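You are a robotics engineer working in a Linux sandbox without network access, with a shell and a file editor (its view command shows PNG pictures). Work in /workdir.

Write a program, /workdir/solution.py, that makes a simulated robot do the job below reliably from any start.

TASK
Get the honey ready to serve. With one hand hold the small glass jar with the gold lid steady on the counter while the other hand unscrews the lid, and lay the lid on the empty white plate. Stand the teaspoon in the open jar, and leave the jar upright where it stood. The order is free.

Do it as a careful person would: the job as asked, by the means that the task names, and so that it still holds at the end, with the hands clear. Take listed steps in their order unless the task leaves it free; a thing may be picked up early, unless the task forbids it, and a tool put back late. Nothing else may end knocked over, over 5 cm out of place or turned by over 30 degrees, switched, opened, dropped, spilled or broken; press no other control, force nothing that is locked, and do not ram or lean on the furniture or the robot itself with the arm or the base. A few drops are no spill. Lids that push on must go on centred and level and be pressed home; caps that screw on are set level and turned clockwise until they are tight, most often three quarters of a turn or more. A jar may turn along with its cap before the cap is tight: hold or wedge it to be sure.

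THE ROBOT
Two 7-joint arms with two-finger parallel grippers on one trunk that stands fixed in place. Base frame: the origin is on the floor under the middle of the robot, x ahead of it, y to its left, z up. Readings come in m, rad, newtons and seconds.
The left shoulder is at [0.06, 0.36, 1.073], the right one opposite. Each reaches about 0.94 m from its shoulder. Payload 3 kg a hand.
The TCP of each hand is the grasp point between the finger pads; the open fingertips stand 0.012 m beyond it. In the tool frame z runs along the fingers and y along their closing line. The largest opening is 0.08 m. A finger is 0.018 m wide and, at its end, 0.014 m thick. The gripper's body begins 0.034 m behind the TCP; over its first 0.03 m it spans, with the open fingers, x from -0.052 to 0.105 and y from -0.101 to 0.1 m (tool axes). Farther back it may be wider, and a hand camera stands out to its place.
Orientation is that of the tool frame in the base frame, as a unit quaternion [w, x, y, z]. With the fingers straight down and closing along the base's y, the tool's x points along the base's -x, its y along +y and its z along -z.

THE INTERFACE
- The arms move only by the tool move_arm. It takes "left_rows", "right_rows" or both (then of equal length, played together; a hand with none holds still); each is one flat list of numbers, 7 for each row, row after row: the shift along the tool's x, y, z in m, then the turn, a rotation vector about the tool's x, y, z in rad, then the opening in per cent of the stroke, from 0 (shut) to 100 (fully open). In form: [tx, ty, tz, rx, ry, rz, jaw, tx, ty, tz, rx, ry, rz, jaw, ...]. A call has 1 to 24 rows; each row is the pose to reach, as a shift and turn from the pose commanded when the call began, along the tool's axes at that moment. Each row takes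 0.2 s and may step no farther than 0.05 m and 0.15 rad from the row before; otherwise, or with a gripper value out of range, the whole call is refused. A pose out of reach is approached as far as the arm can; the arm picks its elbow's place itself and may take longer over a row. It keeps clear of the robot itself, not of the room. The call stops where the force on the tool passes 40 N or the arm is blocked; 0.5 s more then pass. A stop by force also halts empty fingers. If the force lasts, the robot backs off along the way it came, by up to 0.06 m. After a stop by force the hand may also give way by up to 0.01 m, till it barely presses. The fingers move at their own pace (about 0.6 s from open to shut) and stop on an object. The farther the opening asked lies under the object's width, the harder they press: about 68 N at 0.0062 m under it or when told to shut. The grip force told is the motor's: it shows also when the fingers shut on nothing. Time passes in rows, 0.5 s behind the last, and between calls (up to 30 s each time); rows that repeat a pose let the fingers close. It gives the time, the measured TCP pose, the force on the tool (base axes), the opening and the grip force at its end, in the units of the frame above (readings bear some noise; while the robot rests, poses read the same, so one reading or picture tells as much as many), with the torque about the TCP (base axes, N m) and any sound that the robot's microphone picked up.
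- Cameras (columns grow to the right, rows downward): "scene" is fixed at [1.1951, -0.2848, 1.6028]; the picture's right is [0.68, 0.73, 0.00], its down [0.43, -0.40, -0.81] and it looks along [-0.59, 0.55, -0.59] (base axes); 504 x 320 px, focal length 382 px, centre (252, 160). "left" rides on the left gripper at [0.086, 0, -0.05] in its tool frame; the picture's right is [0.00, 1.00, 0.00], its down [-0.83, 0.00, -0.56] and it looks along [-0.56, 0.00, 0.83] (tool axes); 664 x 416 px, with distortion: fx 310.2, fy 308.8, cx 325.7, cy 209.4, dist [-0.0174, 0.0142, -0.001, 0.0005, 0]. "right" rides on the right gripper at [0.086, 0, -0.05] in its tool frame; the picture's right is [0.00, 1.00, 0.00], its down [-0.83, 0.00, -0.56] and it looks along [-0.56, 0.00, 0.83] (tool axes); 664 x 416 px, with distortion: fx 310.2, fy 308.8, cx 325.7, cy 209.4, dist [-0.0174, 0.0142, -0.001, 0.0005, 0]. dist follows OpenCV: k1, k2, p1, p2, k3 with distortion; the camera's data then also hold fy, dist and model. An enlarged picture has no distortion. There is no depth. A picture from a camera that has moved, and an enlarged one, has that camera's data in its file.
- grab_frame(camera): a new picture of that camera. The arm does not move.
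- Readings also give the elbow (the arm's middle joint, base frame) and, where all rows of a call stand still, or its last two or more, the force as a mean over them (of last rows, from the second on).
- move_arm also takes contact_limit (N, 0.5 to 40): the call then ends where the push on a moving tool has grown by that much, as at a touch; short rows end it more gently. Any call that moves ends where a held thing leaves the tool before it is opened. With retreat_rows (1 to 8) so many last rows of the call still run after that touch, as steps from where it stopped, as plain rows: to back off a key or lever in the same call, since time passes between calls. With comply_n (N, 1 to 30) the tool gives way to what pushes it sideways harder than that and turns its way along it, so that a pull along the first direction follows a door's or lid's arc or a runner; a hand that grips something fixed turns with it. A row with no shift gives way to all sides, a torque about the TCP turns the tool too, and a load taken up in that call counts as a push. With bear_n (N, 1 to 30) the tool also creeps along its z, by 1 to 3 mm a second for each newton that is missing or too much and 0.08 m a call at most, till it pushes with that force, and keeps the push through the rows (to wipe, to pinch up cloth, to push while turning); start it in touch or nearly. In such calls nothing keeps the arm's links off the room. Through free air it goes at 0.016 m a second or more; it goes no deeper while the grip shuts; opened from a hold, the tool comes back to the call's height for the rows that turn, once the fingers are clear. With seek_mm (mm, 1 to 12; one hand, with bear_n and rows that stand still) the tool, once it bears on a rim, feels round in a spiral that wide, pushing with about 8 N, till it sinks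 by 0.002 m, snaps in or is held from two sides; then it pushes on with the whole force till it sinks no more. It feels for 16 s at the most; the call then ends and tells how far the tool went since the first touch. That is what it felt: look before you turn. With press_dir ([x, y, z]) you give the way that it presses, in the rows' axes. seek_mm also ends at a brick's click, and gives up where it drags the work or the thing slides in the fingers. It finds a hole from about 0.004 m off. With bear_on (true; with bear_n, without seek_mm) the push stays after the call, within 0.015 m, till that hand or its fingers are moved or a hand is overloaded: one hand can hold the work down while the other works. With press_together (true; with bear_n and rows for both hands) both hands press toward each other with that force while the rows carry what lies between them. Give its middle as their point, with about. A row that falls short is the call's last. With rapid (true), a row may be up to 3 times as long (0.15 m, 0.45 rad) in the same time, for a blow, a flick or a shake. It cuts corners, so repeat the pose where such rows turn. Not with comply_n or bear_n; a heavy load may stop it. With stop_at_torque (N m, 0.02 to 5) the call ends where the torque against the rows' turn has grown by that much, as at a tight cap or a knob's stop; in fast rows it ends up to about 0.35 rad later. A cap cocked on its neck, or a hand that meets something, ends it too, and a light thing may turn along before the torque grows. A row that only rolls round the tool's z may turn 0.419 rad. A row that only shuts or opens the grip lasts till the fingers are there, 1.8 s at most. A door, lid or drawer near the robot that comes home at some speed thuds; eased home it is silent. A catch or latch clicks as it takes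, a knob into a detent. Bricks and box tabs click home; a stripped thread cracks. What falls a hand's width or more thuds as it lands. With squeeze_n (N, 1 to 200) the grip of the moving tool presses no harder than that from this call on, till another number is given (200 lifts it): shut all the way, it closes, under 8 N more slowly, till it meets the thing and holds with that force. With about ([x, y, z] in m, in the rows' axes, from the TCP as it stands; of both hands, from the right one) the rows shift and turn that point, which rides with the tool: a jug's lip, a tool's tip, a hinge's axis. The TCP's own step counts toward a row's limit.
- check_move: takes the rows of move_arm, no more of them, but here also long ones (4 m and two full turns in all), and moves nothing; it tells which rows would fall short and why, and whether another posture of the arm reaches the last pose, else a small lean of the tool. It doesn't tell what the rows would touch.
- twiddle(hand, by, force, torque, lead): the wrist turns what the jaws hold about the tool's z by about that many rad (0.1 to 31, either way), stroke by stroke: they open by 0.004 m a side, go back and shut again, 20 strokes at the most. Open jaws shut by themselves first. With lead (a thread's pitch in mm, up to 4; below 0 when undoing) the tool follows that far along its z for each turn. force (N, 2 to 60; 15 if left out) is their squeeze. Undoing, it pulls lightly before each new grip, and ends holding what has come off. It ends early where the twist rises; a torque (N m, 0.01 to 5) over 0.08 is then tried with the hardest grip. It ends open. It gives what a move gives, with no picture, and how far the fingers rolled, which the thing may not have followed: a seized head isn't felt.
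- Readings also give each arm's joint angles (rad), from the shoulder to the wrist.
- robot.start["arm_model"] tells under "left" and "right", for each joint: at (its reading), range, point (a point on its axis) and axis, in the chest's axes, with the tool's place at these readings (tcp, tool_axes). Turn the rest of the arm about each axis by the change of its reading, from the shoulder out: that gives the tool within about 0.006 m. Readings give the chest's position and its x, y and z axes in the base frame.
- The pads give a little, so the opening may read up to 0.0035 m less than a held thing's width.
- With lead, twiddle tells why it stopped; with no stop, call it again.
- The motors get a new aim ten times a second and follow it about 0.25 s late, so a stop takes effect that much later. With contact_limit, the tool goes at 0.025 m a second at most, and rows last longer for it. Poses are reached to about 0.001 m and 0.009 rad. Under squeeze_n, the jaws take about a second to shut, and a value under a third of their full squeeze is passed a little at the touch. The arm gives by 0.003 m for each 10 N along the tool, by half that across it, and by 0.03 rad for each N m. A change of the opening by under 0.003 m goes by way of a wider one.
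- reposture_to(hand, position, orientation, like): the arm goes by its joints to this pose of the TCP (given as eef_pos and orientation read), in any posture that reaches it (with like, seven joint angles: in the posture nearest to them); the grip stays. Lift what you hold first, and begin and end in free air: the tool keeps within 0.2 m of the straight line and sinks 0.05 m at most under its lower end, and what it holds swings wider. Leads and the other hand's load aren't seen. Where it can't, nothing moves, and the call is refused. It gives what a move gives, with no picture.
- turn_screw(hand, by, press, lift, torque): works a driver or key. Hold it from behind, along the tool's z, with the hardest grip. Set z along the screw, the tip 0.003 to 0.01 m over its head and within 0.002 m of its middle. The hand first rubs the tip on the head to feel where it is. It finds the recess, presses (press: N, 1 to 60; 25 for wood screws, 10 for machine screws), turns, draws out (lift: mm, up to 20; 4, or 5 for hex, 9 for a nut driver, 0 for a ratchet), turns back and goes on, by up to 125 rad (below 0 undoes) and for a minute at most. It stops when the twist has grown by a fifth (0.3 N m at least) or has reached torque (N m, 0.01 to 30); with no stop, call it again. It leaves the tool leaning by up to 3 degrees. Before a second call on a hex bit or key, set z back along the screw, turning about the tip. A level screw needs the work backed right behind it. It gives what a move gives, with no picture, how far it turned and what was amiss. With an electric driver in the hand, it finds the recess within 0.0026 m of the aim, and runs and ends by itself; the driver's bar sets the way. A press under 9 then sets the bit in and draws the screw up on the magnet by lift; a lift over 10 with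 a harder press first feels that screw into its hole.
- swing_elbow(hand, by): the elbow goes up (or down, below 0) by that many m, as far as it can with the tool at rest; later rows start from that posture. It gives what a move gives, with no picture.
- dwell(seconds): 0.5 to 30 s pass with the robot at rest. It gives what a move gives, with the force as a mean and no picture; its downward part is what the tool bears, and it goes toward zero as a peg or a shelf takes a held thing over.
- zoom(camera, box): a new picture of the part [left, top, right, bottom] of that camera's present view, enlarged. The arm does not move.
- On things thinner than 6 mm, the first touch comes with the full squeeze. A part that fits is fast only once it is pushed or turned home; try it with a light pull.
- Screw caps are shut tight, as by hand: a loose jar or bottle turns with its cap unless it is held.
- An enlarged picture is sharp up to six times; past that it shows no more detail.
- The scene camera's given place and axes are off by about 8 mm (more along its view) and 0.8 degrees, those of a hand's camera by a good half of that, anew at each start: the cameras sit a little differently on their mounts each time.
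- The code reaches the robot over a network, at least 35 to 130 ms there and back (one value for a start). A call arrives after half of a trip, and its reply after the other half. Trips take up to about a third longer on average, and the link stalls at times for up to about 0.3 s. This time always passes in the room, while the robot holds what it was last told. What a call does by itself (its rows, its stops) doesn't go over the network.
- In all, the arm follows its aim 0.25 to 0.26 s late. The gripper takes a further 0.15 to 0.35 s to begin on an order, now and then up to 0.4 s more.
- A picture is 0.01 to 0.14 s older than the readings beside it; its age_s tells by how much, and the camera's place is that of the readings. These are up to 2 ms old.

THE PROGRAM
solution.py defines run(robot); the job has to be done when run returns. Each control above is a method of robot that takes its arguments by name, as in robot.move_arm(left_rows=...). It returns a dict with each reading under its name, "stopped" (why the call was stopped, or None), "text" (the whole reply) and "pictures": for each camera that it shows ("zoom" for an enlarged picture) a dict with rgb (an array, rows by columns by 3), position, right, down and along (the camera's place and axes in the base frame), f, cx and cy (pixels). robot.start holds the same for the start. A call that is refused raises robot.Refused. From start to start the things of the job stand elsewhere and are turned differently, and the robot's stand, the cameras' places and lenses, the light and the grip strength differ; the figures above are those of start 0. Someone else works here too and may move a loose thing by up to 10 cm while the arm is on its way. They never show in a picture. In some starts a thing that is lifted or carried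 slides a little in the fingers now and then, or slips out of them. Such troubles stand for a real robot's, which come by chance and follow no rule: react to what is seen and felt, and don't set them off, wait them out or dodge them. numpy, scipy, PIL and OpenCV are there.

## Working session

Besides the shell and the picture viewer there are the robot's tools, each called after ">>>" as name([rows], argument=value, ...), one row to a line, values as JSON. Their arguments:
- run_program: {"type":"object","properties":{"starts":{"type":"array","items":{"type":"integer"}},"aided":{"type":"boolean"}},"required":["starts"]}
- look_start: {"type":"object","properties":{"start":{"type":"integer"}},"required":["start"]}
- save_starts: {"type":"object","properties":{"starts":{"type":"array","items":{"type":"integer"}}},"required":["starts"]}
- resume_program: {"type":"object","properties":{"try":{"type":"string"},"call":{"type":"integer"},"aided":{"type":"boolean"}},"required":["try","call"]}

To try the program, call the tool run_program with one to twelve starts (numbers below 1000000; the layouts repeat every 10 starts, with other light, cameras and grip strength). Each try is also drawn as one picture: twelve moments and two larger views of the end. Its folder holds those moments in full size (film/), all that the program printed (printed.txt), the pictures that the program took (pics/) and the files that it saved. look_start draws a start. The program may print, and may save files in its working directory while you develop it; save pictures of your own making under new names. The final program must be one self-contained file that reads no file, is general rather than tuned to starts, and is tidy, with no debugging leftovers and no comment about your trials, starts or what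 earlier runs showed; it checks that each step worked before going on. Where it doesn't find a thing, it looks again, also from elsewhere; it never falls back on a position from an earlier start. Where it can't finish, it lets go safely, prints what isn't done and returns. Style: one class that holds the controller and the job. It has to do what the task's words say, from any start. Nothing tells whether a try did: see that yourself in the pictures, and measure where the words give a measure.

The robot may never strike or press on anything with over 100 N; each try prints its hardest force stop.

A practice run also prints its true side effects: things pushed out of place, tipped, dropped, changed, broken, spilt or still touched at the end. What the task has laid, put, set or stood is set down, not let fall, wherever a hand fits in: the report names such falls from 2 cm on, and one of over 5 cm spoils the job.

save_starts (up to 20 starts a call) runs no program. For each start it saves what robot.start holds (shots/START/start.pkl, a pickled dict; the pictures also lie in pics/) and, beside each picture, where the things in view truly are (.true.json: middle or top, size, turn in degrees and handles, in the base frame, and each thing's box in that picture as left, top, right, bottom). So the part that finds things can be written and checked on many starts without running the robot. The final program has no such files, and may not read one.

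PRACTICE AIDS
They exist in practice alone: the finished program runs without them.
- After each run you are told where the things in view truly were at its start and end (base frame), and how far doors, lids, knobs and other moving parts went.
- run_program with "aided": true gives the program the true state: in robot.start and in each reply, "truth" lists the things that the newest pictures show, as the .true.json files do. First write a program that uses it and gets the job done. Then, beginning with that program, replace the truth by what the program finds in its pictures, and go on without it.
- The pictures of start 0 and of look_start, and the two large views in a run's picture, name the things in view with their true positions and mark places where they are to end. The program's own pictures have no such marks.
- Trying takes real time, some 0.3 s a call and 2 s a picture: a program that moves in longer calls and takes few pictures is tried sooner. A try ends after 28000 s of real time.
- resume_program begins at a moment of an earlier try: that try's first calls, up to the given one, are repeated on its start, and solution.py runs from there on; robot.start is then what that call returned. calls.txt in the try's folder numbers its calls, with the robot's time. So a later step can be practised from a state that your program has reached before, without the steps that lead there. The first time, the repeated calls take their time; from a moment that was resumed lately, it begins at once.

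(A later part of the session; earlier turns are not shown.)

```bash
cd /workdir; cp old/solution_054.py /tmp/ 2>/dev/null; cat src/00_head.py src/10_kin.py src/20_motion.py
```

```text
"""Open the honey jar, lay its lid on the plate and stand the teaspoon in the jar."""
import functools
import itertools
from types import SimpleNamespace

import cv2
import numpy as np
from scipy.optimize import least_squares
from scipy.spatial.transform import Rotation

HANDS = ("left", "right")
CAMERAS = HANDS + ("scene",)
SIDE = {"left": 1, "right": -1}
OTHER = {"left": "right", "right": "left"}
UP = np.array([0.0, 0.0, 1.0])

# The part of the room that is mapped (least x and y, size in x and y) and a first guess of its height.
AREA_CORNER, AREA_SIZE = np.array([0.25, -0.75]), np.array([1.1, 1.6])
AREA_MIDDLE = AREA_CORNER + AREA_SIZE / 2
USUAL_COUNTER, FARTHEST = 0.9, 1.1
MAP_CELL, CLUTTER_HEIGHT = 0.01, 0.12

# Sizes of the things, in m.
JAR_RADIUS, JAR_HEIGHT, JAR_FLOOR = 0.035, 0.096, 0.004
LID_RADIUS, LID_HEIGHT, LID_TOP, THREAD_PITCH = 0.030, 0.014, 0.099, 0.004
PLATE_RADIUS, PLATE_HEIGHT, PLATE_WELL, PLATE_FOOT = 0.099, 0.020, 0.006, 0.047
SPOON_LENGTH, SPOON_HEIGHT, BOWL_LENGTH, BOWL_WIDTH = 0.140, 0.014, 0.043, 0.029
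BULK = {"jar": (JAR_RADIUS, LID_TOP), "plate": (PLATE_RADIUS, PLATE_HEIGHT), "lid": (LID_RADIUS, PLATE_HEIGHT),
        "spoon": (0.015, SPOON_HEIGHT)}
# The rings that the jar's glass shows: height, radius and how much each counts.
JAR_RINGS = ((0.095, 0.025, 0.4), (0.077, 0.024, 0.2), (0.065, 0.033, 0.2), (0.001, 0.032, 0.2))

# The gripper as balls in the tool frame: x, y, z, radius.
HAND_BALLS = np.array(
    [(0, y, z, 0.025) for y in (-0.078, -0.04, 0, 0.04, 0.078) for z in (-0.06, -0.085)]
    + [(-0.034, 0, -0.055, 0.019), (0.093, 0, -0.067, 0.021), (0.05, 0, -0.09, 0.02),
       (0, -0.058, -0.122, 0.032), (0, 0.09, -0.1, 0.015)])
OPENING = 0.08
FINGER_TIP, FINGER_HALF_WIDTH, FINGER_THICKNESS = 0.012, 0.009, 0.014
CAMERA_AT, CAMERA_DIP = np.array([0.086, 0.0, -0.05]), 34.0

# Poses of the left hand that show the counter, mirrored for the right: x, y, azimuth, pitch, camera up.
TOUR = ((0.62, 0.36, -70, 90, False), (0.55, 0.27, 80, 56, True), (0.78, 0.14, 10, 56, True),
        (0.52, 0.07, 10, 56, True))
# The jar is held from the side, under its shoulder; the lid slantwise, so that the hands clear each other.
HOLD_PITCH, HOLD_HEIGHT, LID_PITCH, WIDEST_SWING = 8, 0.06, 55, 35
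# Where both hands can work best.
WORK_SPOT = np.array([0.58, 0.0])
# Ways to take the spoon's handle: the hand's lean from upright, and whether its camera is over the bowl.
SPOON_GRIPS = ((25, True), (40, True), (10, True), (25, False), (10, False))
LEVER_GRIP, WIDEST_SWEEP, SPOON_PIVOT = (44, True), 80, np.array([0.0, 0.0, 0.006])
# The fingers come along the handle if they can, else askew, and at last from the bowl's side.
SKEWS = ((0,), (30, -30), (55, -55), (180,), (150, -150, 125, -125))
GRIP_WIDTHS = {"jar": (0.064, 0.073), "lid": (0.054, 0.063), "spoon": (0.003, 0.012)}
SQUEEZE, BACK_OFF, HOVER, CARRY_LIFT = 60, 0.075, 0.16, 0.02
HOME_SLACK = {"jar": 0.015, "plate": 0.042}
MOST_STEPS, MOST_FAILURES_IN_A_ROW, MOST_FETCHES = 100, 4, 10

# Raised by a step that did not work out; it may be tried again after a new look.
Setback = RuntimeError


class HoneyJob:
    """Controller, perception and job of the two-armed robot."""

    def __init__(self, robot):
        self.robot = robot
        self.state = dict(robot.start)
        self.rng = np.random.default_rng(0)
        self.chains = {hand: self.read_chain(hand) for hand in HANDS}
        self.jaw = {hand: OPENING for hand in HANDS}
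        self.load = {hand: np.zeros((0, 4)) for hand in HANDS}
        self.mounts = {camera: np.zeros(6) for camera in CAMERAS}
        self.counter = USUAL_COUNTER
        self.bare = np.zeros(self.window(None, 0, MAP_CELL).shape[:2], bool)
        self.room = np.zeros(self.bare.shape)
        self.front = AREA_CORNER[0]
        # Where each thing is (the spoon with its azimuth), its bulk, and which things want a new look near where.
        self.at, self.things, self.unsure = {}, {}, {}
        self.false_spoons = []
        self.held, self.grip_width = dict.fromkeys(HANDS), dict.fromkeys(HANDS)
        self.spoon_in_hand, self.tries_with_spoon, self.fetches = None, 0, 0
        self.homes = {}
        self.lid_turned = self.plate_turned = 0
        self.surveyed = self.jar_open = self.lid_set_down = self.spoon_stands = self.inspected = False

    # ------------------------------------------------------------ geometry

    @staticmethod
    def heading(azimuth):
        """Level unit vector at that many degrees from the base's x."""
        return np.array([np.cos(np.radians(azimuth)), np.sin(np.radians(azimuth)), 0.0])

    @staticmethod
    def turn(axis, degrees):
        return Rotation.from_rotvec(np.radians(degrees) * np.asarray(axis, float)).as_matrix()

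    @classmethod
    def aim(cls, azimuth, pitch, camera_up=True):
        """Tool axes with the fingers along azimuth, pitched down, and closing level."""
        ahead, pitch = cls.heading(azimuth), np.radians(pitch)
        z = np.cos(pitch) * ahead - np.sin(pitch) * UP
        x = (np.sin(pitch) * ahead + np.cos(pitch) * UP) * (1 if camera_up else -1)
        return np.column_stack([x, np.cross(z, x), z])

    def spot(self, xy, height=0.0):
        """The point that high over the counter."""
        return np.array([xy[0], xy[1], self.counter + height])

    # ---------------------------------------------------------- kinematics

    def read_chain(self, hand):
        model = self.robot.start["arm_model"][hand]
        chest = np.array(self.robot.start["chest position"])
        chest_axes = np.array(self.robot.start["chest axes"])
        axes = np.array(model["axis"]) @ chest_axes
        axes /= np.linalg.norm(axes, axis=1, keepdims=True)
        low, high = np.array(model["range"]).T
        tool = Rotation.from_matrix((np.array(model["tool_axes"]) @ chest_axes).T).as_matrix()
        return {"at": np.array(model["at"]), "low": low, "high": high, "axes": axes, "tool": tool,
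                "points": chest + np.array(model["point"]) @ chest_axes,
                "tcp": chest + np.array(model["tcp"]) @ chest_axes,
                "skew": np.cross(np.eye(3)[None], axes[:, None, :])}

    def forward(self, hand, joints):
        """TCP places, tool axes, joint points and joint axes for rows of joint angles."""
        chain = self.chains[hand]
        change = np.atleast_2d(joints) - chain["at"]
        count = len(change)
        spin, shift = np.broadcast_to(np.eye(3), (count, 3, 3)), np.zeros((count, 3))
        points, axes = np.empty((count, 7, 3)), np.empty((count, 7, 3))
        for j, (point, axis, skew) in enumerate(zip(chain["points"], chain["axes"], chain["skew"])):
            points[:, j], axes[:, j] = spin @ point + shift, spin @ axis
            angle = change[:, j, None, None]
            spin = spin @ (np.eye(3) + np.sin(angle) * skew + (1 - np.cos(angle)) * (skew @ skew))
            shift = points[:, j] - spin @ point
        return spin @ chain["tcp"] + shift, spin @ chain["tool"], points, axes

    def inverse(self, hand, place, tool, joints, steps):
        """Joint angles near the given ones for these poses, and which of them arrive."""
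        chain = self.chains[hand]
        for step in range(steps + 1):
            tcp, now, points, axes = self.forward(hand, joints)
            twist = Rotation.from_matrix(tool @ now.transpose(0, 2, 1)).as_rotvec()
            error = np.hstack([place - tcp, 0.25 * twist])
            if step == steps:
                return joints, np.linalg.norm(error, axis=1) < 0.0015
            jacobian = np.concatenate([np.cross(axes, tcp[:, None] - points), 0.25 * axes], axis=2)
            normal = jacobian.transpose(0, 2, 1) @ jacobian + 2e-4 * np.eye(6)
            change = (jacobian @ np.linalg.solve(normal, error[..., None]))[..., 0]
            change *= np.minimum(1, 0.4 / (np.abs(change).max(axis=1, keepdims=True) + 1e-9))
            joints = np.clip(joints + change, chain["low"] + 0.03, chain["high"] - 0.03)

    def balls(self, hand, joints, jaw=None):
        """Balls round the arm, and round the hand with its load: (centres, radii) of each."""
        tcp, tool, points, axes = self.forward(hand, joints)
        shoulder, elbow, wrist = points[:, 1], points[:, 3], points[:, 5]
        hinge, inward, fingers = axes[:, 3], -SIDE[hand] * axes[:, 5], tool[:, :, 2]
        back = axes[:, 4] * np.sign(np.sum(axes[:, 4] * (elbow - wrist), axis=1))[:, None]
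        arm = [((shoulder + elbow) / 2, 0.07), (elbow + 0.06 * hinge, 0.06), (elbow - 0.06 * hinge, 0.06),
               (wrist + 0.28 * back, 0.06), (wrist + 0.21 * back + 0.02 * inward, 0.06),
               (wrist + 0.14 * back + 0.07 * inward, 0.042), (wrist + 0.07 * back + 0.085 * inward, 0.042),
               (wrist + 0.08 * inward, 0.054), (wrist + 0.03 * inward, 0.056), (wrist - 0.008 * inward, 0.052),
               (tcp - 0.25 * fingers, 0.047), (tcp - 0.2 * fingers, 0.046), (tcp - 0.145 * fingers, 0.046)]
        half = (self.jaw[hand] if jaw is None else jaw) / 2
        local = np.vstack([HAND_BALLS, self.load[hand]]
                          + [[(0, side * (half + 0.007), 0, 0.011), (0, side * (half + 0.012), -0.022, 0.012)]
                             for side in (-1, 1)])
        return ((np.stack([centre for centre, _ in arm], axis=1), np.array([radius for _, radius in arm])),
                (tcp[:, None] + local[:, :3] @ tool.transpose(0, 2, 1), local[:, 3]))

    def whole_arm(self, hand, joints=None, with_hand=True):
        """Centres and radii of all balls of an arm in one posture."""
        parts = self.balls(hand, self.joints(hand) if joints is None else joints)[:1 + with_hand]
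        return np.vstack([centres[0] for centres, _ in parts]), np.concatenate([radii for _, radii in parts])

    @staticmethod
    def gap_to_posts(centres, radii, posts):
        """Least gap of each set of balls to upright cylinders (x, y, radius, top)."""
        if len(posts) == 0:
            return np.ones(len(centres))
        posts = np.array(posts)
        out = np.linalg.norm(centres[:, :, None, :2] - posts[:, :2], axis=3) - posts[:, 2]
        over = centres[:, :, None, 2] - posts[:, 3]
        return (np.hypot(np.maximum(out, 0), np.maximum(over, 0)) - radii[:, None]).min(axis=(1, 2))

    def room_at(self, points):
        """Level distance of points from the nearest part of the counter that is not known to be free."""
        cells = np.clip(np.rint((points[..., :2] - AREA_CORNER) / MAP_CELL), 0, np.array(self.room.shape[::-1]) - 1)
        return self.room[cells[..., 1].astype(int), cells[..., 0].astype(int)]

    def clearance(self, hand, joints, touching=(), jaw=None, other=None):
        """Least gaps of the arm's links and of the hand to everything that is known.

        The hand may touch what `touching` names. `other` is the other arm's
        posture if not its present one, or False if it will be out of the way.
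        """
        gaps = []
        for (centres, radii), skip in zip(self.balls(hand, joints, jaw), ((), touching)):
            posts = [post for name, thing in self.things.items() if name not in skip for post in thing]
            gap = self.gap_to_posts(centres, radii, posts)
            over_clutter = np.maximum(centres[..., 2] - self.counter - CLUTTER_HEIGHT, 0)
            gap = np.minimum(gap, (np.hypot(self.room_at(centres), over_clutter) - radii).min(axis=1))
            if "counter" not in skip:
                gap = np.minimum(gap, (centres[..., 2] - radii).min(axis=1) - self.counter)
            if other is not False:
                far, far_radii = self.whole_arm(OTHER[hand], other, "hand" not in skip)
                square = (centres ** 2).sum(axis=2)[..., None] + (far ** 2).sum(axis=1) - 2 * centres @ far.T
                gap = np.minimum(gap, (np.sqrt(np.abs(square)) - radii[:, None] - far_radii).min(axis=(1, 2)))
            gaps.append(gap)
        return gaps

    def comfort(self, hand, joints, **setting):
        """1 for a posture with room all round, below 0 for one that must not be taken."""
        chain = self.chains[hand]
        arm_gap, hand_gap = self.clearance(hand, joints, **setting)
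        to_limit = np.minimum(joints - chain["low"], chain["high"] - joints).min(axis=1)
        return np.minimum.reduce([(arm_gap - 0.015) / 0.03, (hand_gap - 0.003) / 0.015, (to_limit - 0.08) / 0.2,
                                  (joints[:, 3] - 0.55) / 0.35, np.ones(len(joints))])

    def rate(self, hand, paths, start=None, seeds=14, **setting):
        """Follow each path (equally many poses) with the arm, from its best posture or from `start`.

        Gives each path's score (below 0 if it can't be followed) and its joint angles at every pose.
        """
        chain = self.chains[hand]
        places = np.array([[place for place, _ in path] for path in paths])
        tools = np.array([[tool for _, tool in path] for path in paths])
        if start is None:
            spread = self.rng.uniform(-1, 1, (seeds, 7)) * [0.9, 0.4, 1.1, 0.5, 2.6, 0.9, 2.6]
            start = np.vstack([self.joints(hand), np.array([0.3, 0.2, 0, 1.8, 0, 1.2, -0.7]) + spread])
        start = np.clip(np.atleast_2d(start), chain["low"], chain["high"])
        which, joints = np.repeat(np.arange(len(paths)), len(start)), np.tile(start, (len(paths), 1))
        least, trail = np.ones(len(which)), np.zeros((len(which), 0, 7))
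        for k in range(places.shape[1]):
            if len(which):
                after, arrived = self.inverse(hand, places[which, k], tools[which, k], joints, 12 if k else 36)
                least = np.minimum(least, self.comfort(hand, after, **setting))
                keep = arrived & (least > 0) & ((k == 0) | (np.abs(after - joints).max(axis=1) < 1.0))
                trail = np.concatenate([trail, after[:, None]], axis=1)[keep]
                which, joints, least = which[keep], after[keep], least[keep]
        scores, postures = np.full(len(paths), -1.0), np.zeros((len(paths), places.shape[1], 7))
        if len(which):
            elbow_high = self.forward(hand, trail[:, 0])[2][:, 3, 2] - chain["points"][1, 2]
            effort = np.abs(trail[:, 0] - self.joints(hand)).sum(axis=1) * (0.08 if self.held[hand] else 0.02)
            liking = least + 0.5 * elbow_high - 0.1 * trail[:, 0, 2] ** 2 - effort
            for n in np.argsort(liking):
                scores[which[n]], postures[which[n]] = 2 + least[n] - effort[n], trail[n]
        return scores, postures

    def choose(self, hand, paths, merit=0.0, **setting):
        """Index and joint angles of the best path, or None."""
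        scores, postures = self.rate(hand, paths, **setting)
        if scores.max() <= 0:
            return None
        best = int(np.argmax(np.where(scores > 0, scores + merit, -np.inf)))
        return best, postures[best]

    # -------------------------------------------------------------- motion

    def call(self, control, **arguments):
        reply = getattr(self.robot, control)(**arguments)
        self.state.update(reply)
        return reply

    def joints(self, hand):
        return np.array(self.state[hand + "_joint angles"])

    def pose(self, hand):
        w, x, y, z = self.state[hand + "_orientation"]
        return np.array(self.state[hand + "_eef_pos"]), Rotation.from_quat([x, y, z, w]).as_matrix()

    def width(self, hand):
        return self.state[hand + "_gripper_width"]

    @staticmethod
    def between(first, last, step=0.04, turn=0.12):
        """Evenly spaced poses after the first up to the last."""
        twist = Rotation.from_matrix(first[1].T @ last[1]).as_rotvec()
        count = int(max(1, np.ceil(np.linalg.norm(last[0] - first[0]) / step), np.ceil(np.linalg.norm(twist) / turn)))
        return [(first[0] + part * (last[0] - first[0]), first[1] @ Rotation.from_rotvec(part * twist).as_matrix())
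                for part in np.arange(1, count + 1) / count]

    def along(self, corners, step):
        """Closely spaced poses through several corners, after the first."""
        return [pose for first, last in zip(corners, corners[1:]) for pose in self.between(first, last, step)]

    def play(self, hand, poses, **options):
        """Run through closely spaced poses; gives why the robot stopped early, or None."""
        place, tool = self.pose(hand)
        for first in range(0, len(poses), 24):
            batch = poses[first:first + 24]
            rows = [float(value) for to, axes in batch
                    for value in (*(tool.T @ (to - place)), *Rotation.from_matrix(tool.T @ axes).as_rotvec(),
                                  100 * self.jaw[hand] / OPENING)]
            stopped = self.call("move_arm", **{hand + "_rows": rows}, **options)["stopped"]
            if stopped:
                return stopped
            place, tool = batch[-1]
        return None

    def move(self, hand, place, tool=None, step=0.03, turn=0.12, **options):
        """Straight line to a pose; gives why the robot stopped early, or None."""
        now = self.pose(hand)
        poses = self.between(now, (place, now[1] if tool is None else tool), step, turn)
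        return self.play(hand, poses + poses[-1:], **options)

    def shift(self, hand, by, **options):
        return self.move(hand, self.pose(hand)[0] + by, **options)

    def set_jaw(self, hand, opening, squeeze=200):
        """Open or shut the fingers in place; gives the width they end at."""
        self.jaw[hand] = opening
        self.play(hand, [self.pose(hand)] * 4, squeeze_n=squeeze)
        return self.width(hand)

    def edge_risk(self, points):
        """0 where a thing that falls stays on the counter, rising to 1 over the counter's edge."""
        return np.maximum(1 - (points[..., 0] - self.front) / (0.06 + 0.8 * (points[..., 2] - self.counter)), 0)

    def route(self, hand, goal, boldness):
        """Postures that lead to the goal with room to spare, a load low and over the counter; or None."""
        chain, start = self.chains[hand], self.joints(hand)
        vias = start + self.rng.uniform(0.1, 0.9, (160, 2, 1)).cumsum(axis=1) / 1.5 * (goal - start)
        vias += self.rng.normal(0, boldness, (160, 1, 7)) * self.rng.uniform(0.2, 1, (160, 1, 1))
        vias[:, :, 1] -= self.rng.uniform(0, 0.6, (160, 1))
        vias[0] = [start + (goal - start) / 3, goal - (goal - start) / 3]
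        vias = np.clip(vias, chain["low"] + 0.06, chain["high"] - 0.06)
        corners = np.concatenate([np.tile(start, (160, 1, 1)), vias, np.tile(goal, (160, 1, 1))], axis=1)
        legs = np.diff(corners, axis=1)
        samples = corners[:, :-1, None] + np.linspace(0.1, 1, 10)[:, None] * legs[:, :, None]
        from_ends = [np.abs(samples - end).max(axis=3).reshape(160, -1) for end in (start, goal)]
        at_ends = np.minimum(*self.clearance(hand, np.array([start, goal])))
        wanted = np.minimum.reduce([gap - 0.004 + 0.04 * far for gap, far in zip(at_ends, from_ends)]).clip(None, 0.05)
        lengths = np.linalg.norm(legs * [1.5, 1.5, 1.2, 1.2, 0.8, 0.8, 0.4], axis=2).sum(axis=1)
        if self.held[hand]:
            places, tools, _, _ = self.forward(hand, samples.reshape(-1, 7))
            loads = (places + tools @ self.load[hand][-1, :3]).reshape(160, -1, 3)
            lengths += 20 * loads[..., 2].mean(axis=1) + 15 * self.edge_risk(loads).mean(axis=1)
        for group in np.split(np.argsort(lengths), [1, 20, 60]):
            gaps = np.minimum(*self.clearance(hand, samples[group].reshape(-1, 7))).reshape(len(group), -1)
            for n in group[(gaps >= wanted[group]).all(axis=1)]:
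                return corners[n, [0, 3]] if n == 0 else corners[n]
        return None

    def travel(self, hand, goal):
        """Go through free air to a posture, by the joints."""
        stride = 0.7
        for boldness in (0.2, 0.4, 0.4, 0.7, 0.7, 1.0):
            corners = self.route(hand, goal, boldness)
            if corners is None:
                continue
            try:
                for first, last in zip(corners, corners[1:]):
                    count = int(np.ceil(np.abs((last - first) * [1, 1, 1, 1, 0.7, 0.7, 0.4]).max() / stride + 1e-6))
                    for joints in np.linspace(first, last, count + 1)[1:]:
                        self.reposture(hand, joints)
                return
            except self.robot.Refused:
                stride *= 0.6
        raise Setback(f"no free way for the {hand} arm")

    def reposture(self, hand, joints):
        place, tool, _, _ = self.forward(hand, joints)
        x, y, z, w = Rotation.from_matrix(tool[0]).as_quat().tolist()
        reply = self.call("reposture_to", hand=hand, position=place[0].tolist(), orientation=[w, x, y, z],
                          like=joints.tolist())
        self.check_free(hand, reply["stopped"])

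    def go_to_best(self, hand, poses, merit=0.0):
        """Travel to the best of several poses in free air; gives its index."""
        choice = self.choose(hand, [[pose] for pose in poses], merit)
        if choice is None:
            raise Setback(f"the {hand} arm reaches none of the wanted poses")
        self.travel(hand, choice[1][0])
        return choice[0]

    def park(self, hand):
        """Take an arm up and out of the other's way."""
        if self.held[hand] == "jar":
            self.let_go(hand)
        place = self.spot((0.42, 0.42 * SIDE[hand]), 0.34)
        if np.linalg.norm(self.pose(hand)[0] - place) > 0.02:
            self.go_to_best(hand, [(place, self.aim(0, 90, camera_up=False))])
```

```bash
cd /workdir; cat src/50_handle.py src/70_spoon.py; cat dev/harness.py dev/off.py dev/ed.py dev/final.sh dev/build.sh
```

```text
    # ------------------------------------------------------------ handling

    def way_in(self, place, tool):
        """Three poses that lead to a grasp: down from a safe height, then along the fingers."""
        short = place - BACK_OFF * tool[:, 2]
        return [(np.append(short[:2], max(short[2] + 0.02, self.counter + HOVER)), tool), (short, tool), (place, tool)]

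    def has_lost(self, hand):
        return bool(self.held[hand]) and self.width(hand) < max(0.002, self.grip_width[hand] - 0.025)

    def check_hold(self, hand):
        if self.has_lost(hand):
            raise Setback(f"the {self.held[hand]} has slipped out of the {hand} hand")

    def check_free(self, hand, stopped):
        """Check a move on which nothing should be met or lost; after a touch, the larger things want a new look."""
        self.check_hold(hand)
        if stopped:
            self.unsure.update({name: self.at[name] for name in ("jar", "plate") if name in self.at})
            raise Setback(f"the {hand} hand has met something: {stopped}")

    def free_move(self, hand, place, tool=None, **options):
        self.check_free(hand, self.move(hand, place, tool, **options))

    def touch_down(self, hand, depth, step=0.0015):
        """Lower the hand gently by up to that depth; tells whether it met something."""
        stopped = self.shift(hand, -depth * UP, step=step, contact_limit=2.5)
        self.check_hold(hand)
        return bool(stopped)

    def grasp(self, hand, name):
        """Shut the fingers and check by their width that they have the thing."""
        least, most = GRIP_WIDTHS[name]
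        if not least < self.set_jaw(hand, 0, SQUEEZE) < most:
            if name != "lid" or self.jar_open:
                self.unsure[name] = self.at[name][:2]
            raise Setback(f"the {hand} hand has not got the {name}")
        self.held[hand] = name
        self.grip_width[hand] = self.width(hand)

    def carry_lid(self, hand):
        place, tool = self.pose(hand)
        self.load[hand] = np.array([(*(tool.T @ (-LID_HEIGHT / 2 * UP)), LID_RADIUS)])
        self.things.pop("lid", None)
        self.lid_set_down = False

    def carry_spoon(self, hand, tip):
        """Remember that the hand has the spoon, with the tip at that place in the tool frame."""
        self.spoon_in_hand = tip
        self.load[hand] = np.array([(*(part * tip), 0.016) for part in (0.88, 0.65, 0.4)])
        self.things.pop("spoon", None)

    def let_go(self, hand):
        """Open the fingers and leave by the way in; what they held wants a new look."""
        place, tool = self.pose(hand)
        name, load = self.held[hand], self.load[hand]
        if name and (name != "lid" or self.jar_open):
            self.unsure[name] = (place + tool @ load[-1, :3] if len(load) else place)[:2]
        self.held[hand], self.load[hand] = None, np.zeros((0, 4))
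        if self.jaw[hand] < 0.01:
            self.set_jaw(hand, min(self.width(hand) + 0.018, OPENING))
        if place[2] < self.counter + HOVER - 0.01:
            for place, _ in self.way_in(place, tool)[1::-1]:
                self.move(hand, place, step=0.015)
        if self.jaw[hand] < OPENING:
            self.set_jaw(hand, OPENING)

    def put_away(self):
        """Lay the spoon or the lid on a free spot of the counter."""
        hand = self.holder_of("spoon") or self.holder_of("lid")
        name, pitch, camera_up, reach = self.held[hand], LID_PITCH, True, 0.0
        if name == "spoon":
            angle = np.degrees(np.arctan2(*self.spoon_in_hand[::2]))
            pitch, camera_up, reach = np.clip(abs(angle) + 8, 50, 130), angle > 0, 0.045
        self.park(OTHER[hand])
        azimuths = np.arange(-150, 181, 30)
        for spot in self.free_spots(name, (self.pose(hand)[0][:2] + WORK_SPOT) / 2, 0.2)[:30]:
            paths = [[(self.spot(spot, height) - reach * self.heading(azimuth), self.aim(azimuth, pitch, camera_up))
                      for height in (HOVER, 0.08, 0.018)] for azimuth in azimuths]
            choice = self.choose(hand, paths, merit=np.cos(np.radians(azimuths + 20 * SIDE[hand])), seeds=6,
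                                 touching=("counter",))
            if choice is not None:
                self.travel(hand, choice[1][0])
                self.touch_down(hand, HOVER - 0.06, step=0.005) or self.touch_down(hand, 0.06)
                return self.let_go(hand)
        raise Setback(f"there is no free spot for the {name}")

    def recover(self):
        """Get the hands clear after a setback; a lid or spoon that is still well held is kept."""
        for hand in sorted(HANDS, key=lambda hand: self.held[hand] == "jar"):
            name = self.held[hand]
            if (name == "spoon" or name == "lid" and self.jar_open) and not self.has_lost(hand):
                place = self.pose(hand)[0]
                over_jar = self.apart("jar", place) < 0.07
                rise = self.counter + (JAR_HEIGHT + SPOON_LENGTH if over_jar and name == "spoon" else HOVER) - place[2]
                self.shift(hand, max(rise, 0) * UP, step=0.01)
                if not self.has_lost(hand):
                    continue
            elif name == "jar":
                self.shift(hand, -(CARRY_LIFT + 0.01) * UP, step=0.0015, contact_limit=2.5)
            self.let_go(hand)

    # ----------------------------------------------------------- the spoon

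    def spoon_grasp(self, lean, camera_up, skew):
        """The pose with the fingers' lowest corners on the counter by the handle's end, the tip in it, the opening."""
        azimuth, back = self.at["spoon"][2], 0.055 - 0.0003 * lean - (0.01 if skew else 0)
        tool = self.aim(azimuth + skew, 90 - lean, camera_up)
        corner = np.array([-FINGER_HALF_WIDTH if camera_up else FINGER_HALF_WIDTH, 0, FINGER_TIP])
        to_tip = (back + SPOON_LENGTH / 2) * self.heading(azimuth + (skew + 90) % 180 - 90) + 0.004 * UP
        place = self.spot(self.at["spoon"]) - back * self.heading(azimuth) - tool @ corner
        return place, tool, corner + tool.T @ to_tip, 0.03 + 0.04 * abs(self.heading(skew)[1])

    def drag(self, skew):
        """Fingers that come askew only turn the spoon into line and draw it this far, for the next try."""
        return (0.002 * UP - 0.05 * self.heading(self.at["spoon"][2] + skew)) * bool(skew % 180)

    def spoon_on_plate(self):
        return bool(self.apart("plate", self.at["spoon"]) < PLATE_RADIUS + 0.02)

    def plan_picking(self, hands, grips, rate_use):
        """Hand, grip and first posture to pick the spoon up, or None; rate_use(hand, tip) rates what is to follow."""
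        touching = ("spoon", "counter") + ("plate",) * self.spoon_on_plate()
        use = functools.cache(lambda hand, *grip: rate_use(hand, self.spoon_grasp(*grip)[2]))
        for skews in SKEWS:
            plans = []
            for hand, (rank, (lean, camera_up)), skew in itertools.product(hands, enumerate(grips), skews):
                place, tool, _, opening = self.spoon_grasp(lean, camera_up, skew)
                sights = [self.aim(self.at["spoon"][2] + skew, pitch, camera_up)
                          for pitch in ((58, 75, 40) if camera_up else (85,))]
                paths = [[self.viewpoint(self.spot(self.at["spoon"]), sight, 0.24), (place + 0.06 * UP, tool),
                          (place, tool), (place + self.drag(skew), tool)] for sight in sights]
                scores, postures = self.rate(hand, paths, touching=touching, jaw=opening, other=False)
                usefulness = use(hand, lean, camera_up, 180 * (abs(skew) > 90)) if scores.max() > 0 else -1
                if usefulness > 0:
                    plans.append((scores.max() + usefulness - 0.1 * rank, hand, (lean, camera_up, skew),
                                  postures[scores.argmax(), 0]))
            if plans:
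                return max(plans, key=lambda plan: plan[0])[1:]
        return None

    def pick_spoon(self, hand, grip, posture):
        self.park(OTHER[hand])
        self.travel(hand, posture)
        self.sight("spoon", self.look(hand))
        place, tool, tip, self.jaw[hand] = self.spoon_grasp(*grip)
        self.unsure["spoon"] = self.at["spoon"][:2]
        self.free_move(hand, place + 0.06 * UP, tool)
        self.free_move(hand, place + (0.007 + PLATE_HEIGHT * self.spoon_on_plate()) * UP, tool, step=0.004,
                       contact_limit=4)
        if not self.touch_down(hand, self.pose(hand)[0][2] - place[2] + 0.006, step=0.0006):
            raise Setback("the fingers have not come down on the counter")
        drag = self.drag(grip[2])
        if drag.any():
            self.set_jaw(hand, 0.0035, squeeze=6)
            self.shift(hand, drag, step=0.005, contact_limit=8)
            self.unsure["spoon"] = self.at["spoon"][:2] + drag[:2]
            del self.things["spoon"]
            return self.let_go(hand)
        # The fingers stop short of shutting at first, so that they don't crush a handle that rolls over.
        if any(self.set_jaw(hand, 0.0035, squeeze) < 0.005 for squeeze in (6, SQUEEZE)):
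            self.false_spoons.append(self.at["spoon"])
            del self.things["spoon"]
            raise Setback("the fingers have not found the spoon's handle")
        self.grasp(hand, "spoon")
        del self.unsure["spoon"]
        self.carry_spoon(hand, tip)
        self.tries_with_spoon = 0
        self.free_move(hand, self.pose(hand)[0] + 0.06 * UP, step=0.012)

    def standing_path(self, tip, azimuth):
        """Poses that bring the spoon upright over the jar from the side, lower it to the bottom and back off."""
        angle = np.degrees(np.arctan2(*tip[::2]))
        tool = self.aim(azimuth, 92 - abs(angle), angle < 0)
        place = self.spot(self.at["jar"], JAR_FLOOR) - 0.004 * self.heading(azimuth) - tool @ tip
        return [(place + 0.115 * UP - 0.09 * self.heading(azimuth), tool), (place + 0.115 * UP, tool),
                (place + 0.06 * UP, tool)] + self.way_in(place, tool)[::-1]

    def plan_standing(self, hand, tip, azimuths=None, **setting):
        """Score, azimuth and postures of the best way to stand the spoon: crosswise and clear of the counter's edge."""
        azimuths = -SIDE[hand] * np.arange(-60, 136, 15) if azimuths is None else np.array(azimuths)
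        paths = [self.standing_path(tip, azimuth) for azimuth in azimuths]
        scores, postures = self.rate(hand, paths, seeds=8, touching=("jar", "counter"), **setting)
        risks = self.edge_risk(np.array([path[0][0] for path in paths]))
        scores += (scores > 0) * (2 + 0.3 * np.cos(np.radians(azimuths + 65 * SIDE[hand])) - 1.5 * risks.clip(0, 1))
        return scores.max(), azimuths[scores.argmax()], postures[scores.argmax()]

    def post_watcher(self, watcher, azimuth, postures):
        """Bring the free hand's camera to where it sees the spoon over the jar, best aslant from the front."""
        ways = list(itertools.product((-140, -125, -110, -95, -80, 80, 95, 110, 125, 140), (15, 0)))
        paths = [[self.viewpoint(self.spot(self.at["jar"], JAR_HEIGHT + 0.04), self.aim(azimuth + turn, pitch), 0.3)]
                 for turn, pitch in ways]
        rated = [self.rate(watcher, paths, other=posture) for posture in postures[[0, 3]]]
        scores = np.minimum(rated[0][0], rated[1][0])
        if scores.max() <= 0:
            raise Setback("the other hand can't watch the jar")
        merit = np.array([-abs(abs(turn) - 120) / 30 for turn, _ in ways])
        merit += self.rng.uniform(0, self.tries_with_spoon - 1, len(ways))
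        self.travel(watcher, rated[0][1][np.argmax(np.where(scores > 0, scores + merit, -np.inf)), 0])

    def sight_tip(self, hand, empty, view):
        """See how the spoon lies in the fingers; gives how far its tip is from where it was thought to be."""
        expected, tip = self.spoon_in_hand, self.find_held_tip(empty, view, self.pose(hand))
        self.check_hold(hand)
        if tip is None:
            raise Setback("the spoon is not to be seen in the hand")
        self.carry_spoon(hand, tip)
        return np.linalg.norm(tip - expected)

    def aim_spoon(self, hand, azimuth):
        """Bring the tip over the jar's mouth, as the other hand's camera sees it; gives the pose at the bottom."""
        empty = self.look(OTHER[hand])
        self.sight("jar", empty)
        for _ in range(3):
            self.free_move(hand, *self.standing_path(self.spoon_in_hand, azimuth)[1])
            surprise = self.sight_tip(hand, empty, self.look(OTHER[hand]))
            if self.plan_standing(hand, self.spoon_in_hand, [azimuth], start=self.joints(hand))[0] < 0:
                raise Setback("the spoon has turned too far in the fingers")
            if surprise < 0.015:
                return self.standing_path(self.spoon_in_hand, azimuth)[3]
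        raise Setback("the spoon keeps turning in the fingers")

    def plan_fetching(self):
        """A plan to pick the spoon up in a way that suits what it is wanted for next, or None."""
        if self.plate_is_next():
            return self.plan_picking([self.plate_hand()], [LEVER_GRIP], lambda hand, tip: min(
                self.plan_swing(hand, self.plate_nearer(by), tip, side, WIDEST_SWEEP, other=False)[0]
                for side in (-1, 1) for by in (0, 0.08)))
        return self.plan_picking(HANDS, SPOON_GRIPS, lambda hand, tip: self.plan_standing(hand, tip, other=False)[0])

    def fetch_spoon(self):
        """Pick the spoon up. If no grip suits, the jar is moved first, or else the spoon is laid down anew."""
        self.fetches += 1
        if self.fetches > MOST_FETCHES:
            raise Setback("the spoon has been fetched again and again to no avail")
        plan = self.plan_fetching()
        if plan is None:
            carrying = self.plan_making_room(lambda: self.plan_fetching() and (self.jar_open or self.plan_holding()))
            if carrying:
                return self.carry_jar(carrying)
            plan = self.plan_picking(HANDS, SPOON_GRIPS, lambda hand, tip: 1)
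        return self.pick_spoon(*plan) if plan else self.clear_jar_from("spoon")

    def stand_spoon(self):
        hand = self.holder_of("spoon")
        self.tries_with_spoon += 1
        score, azimuth, postures = self.plan_standing(hand, self.spoon_in_hand, other=False)
        if score < 0:
            return self.put_away()
        if self.tries_with_spoon > 1:
            self.park(OTHER[hand])
        self.travel(hand, postures[0])
        self.post_watcher(OTHER[hand], azimuth, postures)
        place, tool = self.aim_spoon(hand, azimuth)
        self.free_move(hand, place + 0.11 * UP, tool)
        if self.touch_down(hand, 0.085, step=0.005):
            raise Setback("the spoon has met the jar's rim")
        if not self.touch_down(hand, 0.045):
            raise Setback("the spoon has not met the jar's bottom")
        self.let_go(hand)
        self.things["jar"].append((*self.at["jar"], 0.045, self.counter + SPOON_LENGTH))
import sys,pickle,time,traceback,functools,os; sys.path.insert(0,'/workdir/dev')
from main import *
np.set_printoptions(precision=4,suppress=True,linewidth=200)
STEPS=('survey','open_jar','carry_jar','take_jar','unscrew','lay_lid','pick_spoon','stand_spoon','return_jar','locate','tour','pick_lid','swing_plate','push_plate_back','put_away','recover','inspect','move_jar','aim_spoon','release_jar','wind_up','found_at_jar','post_watcher','fetch_spoon','fetch_lever')
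NAMES={'lid':'lid','jar':'honey jar','spoon':'teaspoon','plate':'side plate'}
class Dev(HoneyJob):
    fault=None
    limit=800
    def __init__(s,robot):
        s.f=open('log.txt','w'); s.n=0; s.T={}; s.views=[]; s.tag=''; s.snaps={}; s.extra=[]; s.t0=time.process_time()
        super().__init__(robot); s.upd(robot.start)
    def log(s,*a): print('[%d %.0fs]'%(s.n,s.state['t']),*a,file=s.f,flush=True)
    def upd(s,r):
        t=r.get('truth')
        if t:
            for o in (t['things'] if isinstance(t,dict) else t):
                if 'centre' in o and o['name'] in NAMES.values():
                    new=(np.array(o['centre']),o['yaw'],o['tilt']); old=s.T.get(o['name'])
                    if old is None or np.linalg.norm(old[0]-new[0])>0.0015 or abs(old[1]-new[1])>2 or abs(old[2]-new[2])>1: s.log('   TRUTH',o['name'],*new)
                    s.T[o['name']]=new
    def call(s,control,**k):
        if s.fault: s.fault(s,control,k)
        if time.process_time()-s.t0>s.limit or s.n>900: raise TimeoutError('dev time limit')
        try: r=super().call(control,**k)
        except s.robot.Refused as e:
            s.log('REFUSED',control,e); raise
        s.n+=1
        h=k.get('hand') or ('left' if 'left_rows' in k else 'right' if 'right_rows' in k else None)
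        ex=[l[:70] for l in r['text'].split('\n') if not l.startswith(('left','right','chest','t:','taken','truth'))and 'times;' not in l and len(l)<400]
        if h: s.log(control,h,{a:b for a,b in k.items() if a not in('left_rows','right_rows','hand','position','orientation','like','press_dir')},'p',s.pose(h)[0],'F',r[h+'_ft_force'],'T',r[h+'_torque'],'w',s.width(h),'clr',np.round(s.clearance(h,s.joints(h)),3).ravel(),ex or '')
        s.upd(r); return r
    def read_picture(s,cam,pic):
        v=super().read_picture(cam,pic); s.views.append((s.n,s.tag,v,dict(s.T),dict(s.held),s.jar_open,s.spoon_stands)); return v
    def save(s):
        pickle.dump((s.views,s.counter,s.mounts,getattr(s,'start0',None) or dict(s.robot.start),s.bare,s.front),open('views.pkl','wb')); pickle.dump(s.snaps,open('snaps.pkl','wb')); pickle.dump(s.extra,open('extra.pkl','wb'))
    def find_held_tip(s,empty,view,pose):
        r=super().find_held_tip(empty,view,pose); true=None
        if 'teaspoon' in s.T:
            p,t=pose; true=t.T@(s.T['teaspoon'][0]-p)
        ang=lambda v: None if v is None else (round(float(np.degrees(np.arctan2(v[0],v[2]))),1),round(float(np.linalg.norm(v)),4))
        s.log('    held_tip expected',ang(s.spoon_in_hand),'found',ang(r),'true centre',ang(true),'y',None if true is None else true[1].round(4),'score %.2f'%s.debug)
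        s.extra.append(('tip',s.n,empty,view,pose,s.spoon_in_hand,true)); return r
    def spoon_in_jar(s,view):
        r=super().spoon_in_jar(view); s.log('    spoon_in_jar',r,np.round(s.debug,3)); s.extra.append(('in',s.n,view,s.at['jar'],dict(s.T))); return r
    def plan_swing(s,*a,**k):
        r=super().plan_swing(*a,**k)
        if s.tag=='swing_plate': s.log('    plan_swing',np.round(r[0],2),np.round(s.debug),'turned %.0f'%s.plate_turned)
        return r
    def verdict(s):
        T=s.T
        if len(T)<4: return ''
        return 'TRUE lid-plate %.3f h %.3f tilt %d | spoon-jar %.3f h %.3f | jar tilt %d'%(np.linalg.norm((T['lid'][0]-T['side plate'][0])[:2]),T['lid'][0][2]-0.925,T['lid'][2],np.linalg.norm((T['teaspoon'][0]-T['honey jar'][0])[:2]),T['teaspoon'][0][2]-0.925,T['honey jar'][2])
def wrap(name):
    f=getattr(HoneyJob,name,None)
    if f is None: return
    def g(s,*a,**k):
        s.log('==',name,[x for x in a if isinstance(x,(str,int,float,np.number,tuple)) and name!='carry_jar'],list(s.unsure) if name=='locate' else ''); old=s.tag; s.tag=name
        s.snaps.setdefault(s.n,pickle.dumps({k:v for k,v in s.__dict__.items() if k not in('robot','f','views','snaps','debug','state','chains','maps','extra','fault','start0','tag','t0','survey','pick_spoon','lay_lid','open_jar')}))
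        try: return f(s,*a,**k)
        except Setback as e: s.log('SETBACK',name,e); raise
        except (ValueError,cv2.error): s.log(traceback.format_exc()); raise
        finally: s.tag=old
    setattr(Dev,name,g)
for n in STEPS: wrap(n)
def wrapf(name,thing):
    f=getattr(HoneyJob,name)
    def g(s,views,*a,**k):
        s.debug=None; r=f(s,views,*a,**k)
        d=s.debug[:2] if isinstance(s.debug,tuple) else s.debug
        s.log('   ',name,len(views),'->',r,'score',None if d is None else np.round(d,2),'err mm',None if r is None or thing not in s.T else ((r[:2]-s.T[thing][0][:2])*1000).round(1))
        return r
    setattr(Dev,name,g)
for n,t in (('find_lid','lid'),('find_plate','side plate'),('find_spoon','teaspoon'),('find_mouth','honey jar')): wrapf(n,t)
def go(j):
    t=time.process_time()
    try: j.work()
    except Exception as e: print('FAIL',j.n,repr(e)); j.log(traceback.format_exc())
    j.save(); print('calls',j.n,'cpu %.0f'%(time.process_time()-t),j.verdict())
def run(robot): go(Dev(robot))

def resumed(robot,folder,n=None):
    import types
    views,counter,mounts,start,bare,front=pickle.load(open(f'/workdir/runs/{folder}/views.pkl','rb'))
    now=dict(robot.start); j=Dev(types.SimpleNamespace(start=start)); j.robot=robot; j.state.update(now)
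    j.counter,j.mounts,j.bare,j.front=counter,mounts,bare,front
    if n is not None:
        j.__dict__.update(pickle.loads(pickle.load(open(f'/workdir/runs/{folder}/snaps.pkl','rb'))[n]))
    j.start0=start; j.upd(now)
    return j
import sys,pickle,json,time,types; sys.path.insert(0,'/workdir/dev')
from main import *
from mont import mont
np.set_printoptions(precision=4,suppress=True,linewidth=200)
def truth(k):
    T={}
    for c in ('scene','left','right'):
        for o in json.load(open(f'/workdir/shots/{k%10}/pics/000_{c}.true.json'))['things']:
            if 'centre' in o: T[o['name']]=o
    return T
def load(k,run='011'):
    shots,start=pickle.load(open(f'/workdir/runs/{run}_start{k}/survey.pkl','rb'))
    j=HoneyJob(types.SimpleNamespace(start=start)); V=[]
    for c,p,st in shots:
        j.state.update(st); V.append(j.read_picture(c,p))
    return j,V
def cal(k,run='011'):
    import os
    j,V=load(k,run); f=f'/workdir/dev/cal_{run}_{k}.pkl'
    if os.path.exists(f): j.counter,j.mounts=pickle.load(open(f,'rb'))
    else:
        j.calibrate(V[:3]); j.calibrate(V); pickle.dump((j.counter,j.mounts),open(f,'wb'))
    return j,V

def runviews(folder):
    views,counter,mounts,start,bare,front=pickle.load(open(f'/workdir/runs/{folder}/views.pkl','rb'))
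    j=HoneyJob(types.SimpleNamespace(start=start)); j.counter,j.mounts,j.bare,j.front=counter,mounts,bare,front
    return j,views

def snap(folder,n):
    j,views=runviews(folder)
    S=pickle.load(open(f'/workdir/runs/{folder}/snaps.pkl','rb'))
    j.__dict__.update(pickle.loads(S[n])); return j,views
import re
def sub(path,old,new):
    path='/workdir/'+path
    s=open(path).read(); assert s.count(old)==1,(path,old,s.count(old)); open(path,'w').write(s.replace(old,new))
def replace_def(path,name,new):
    path='/workdir/'+path
    s=open(path).read()
    m=re.search(r'    def '+name+r'\(.*?(?=\n    def |\n    @|\n    # ---|\n\ndef |\Z)',s,re.S); assert m,name
    open(path,'w').write(s[:m.start()]+new.strip('\n')+'\n'+s[m.end():])
#!/bin/bash
cd /workdir; cat src/*.py > dev/main.py; grep -v "self\.debug\|self\.maps" dev/main.py > solution.py
awk 'length>120{print "long line " FNR}' solution.py; python -c "import ast,sys; ast.parse(open('solution.py').read())" && wc -l solution.py; python -m pyflakes solution.py 2>/dev/null
#!/bin/bash
cd /workdir; cat src/*.py > dev/main.py
```

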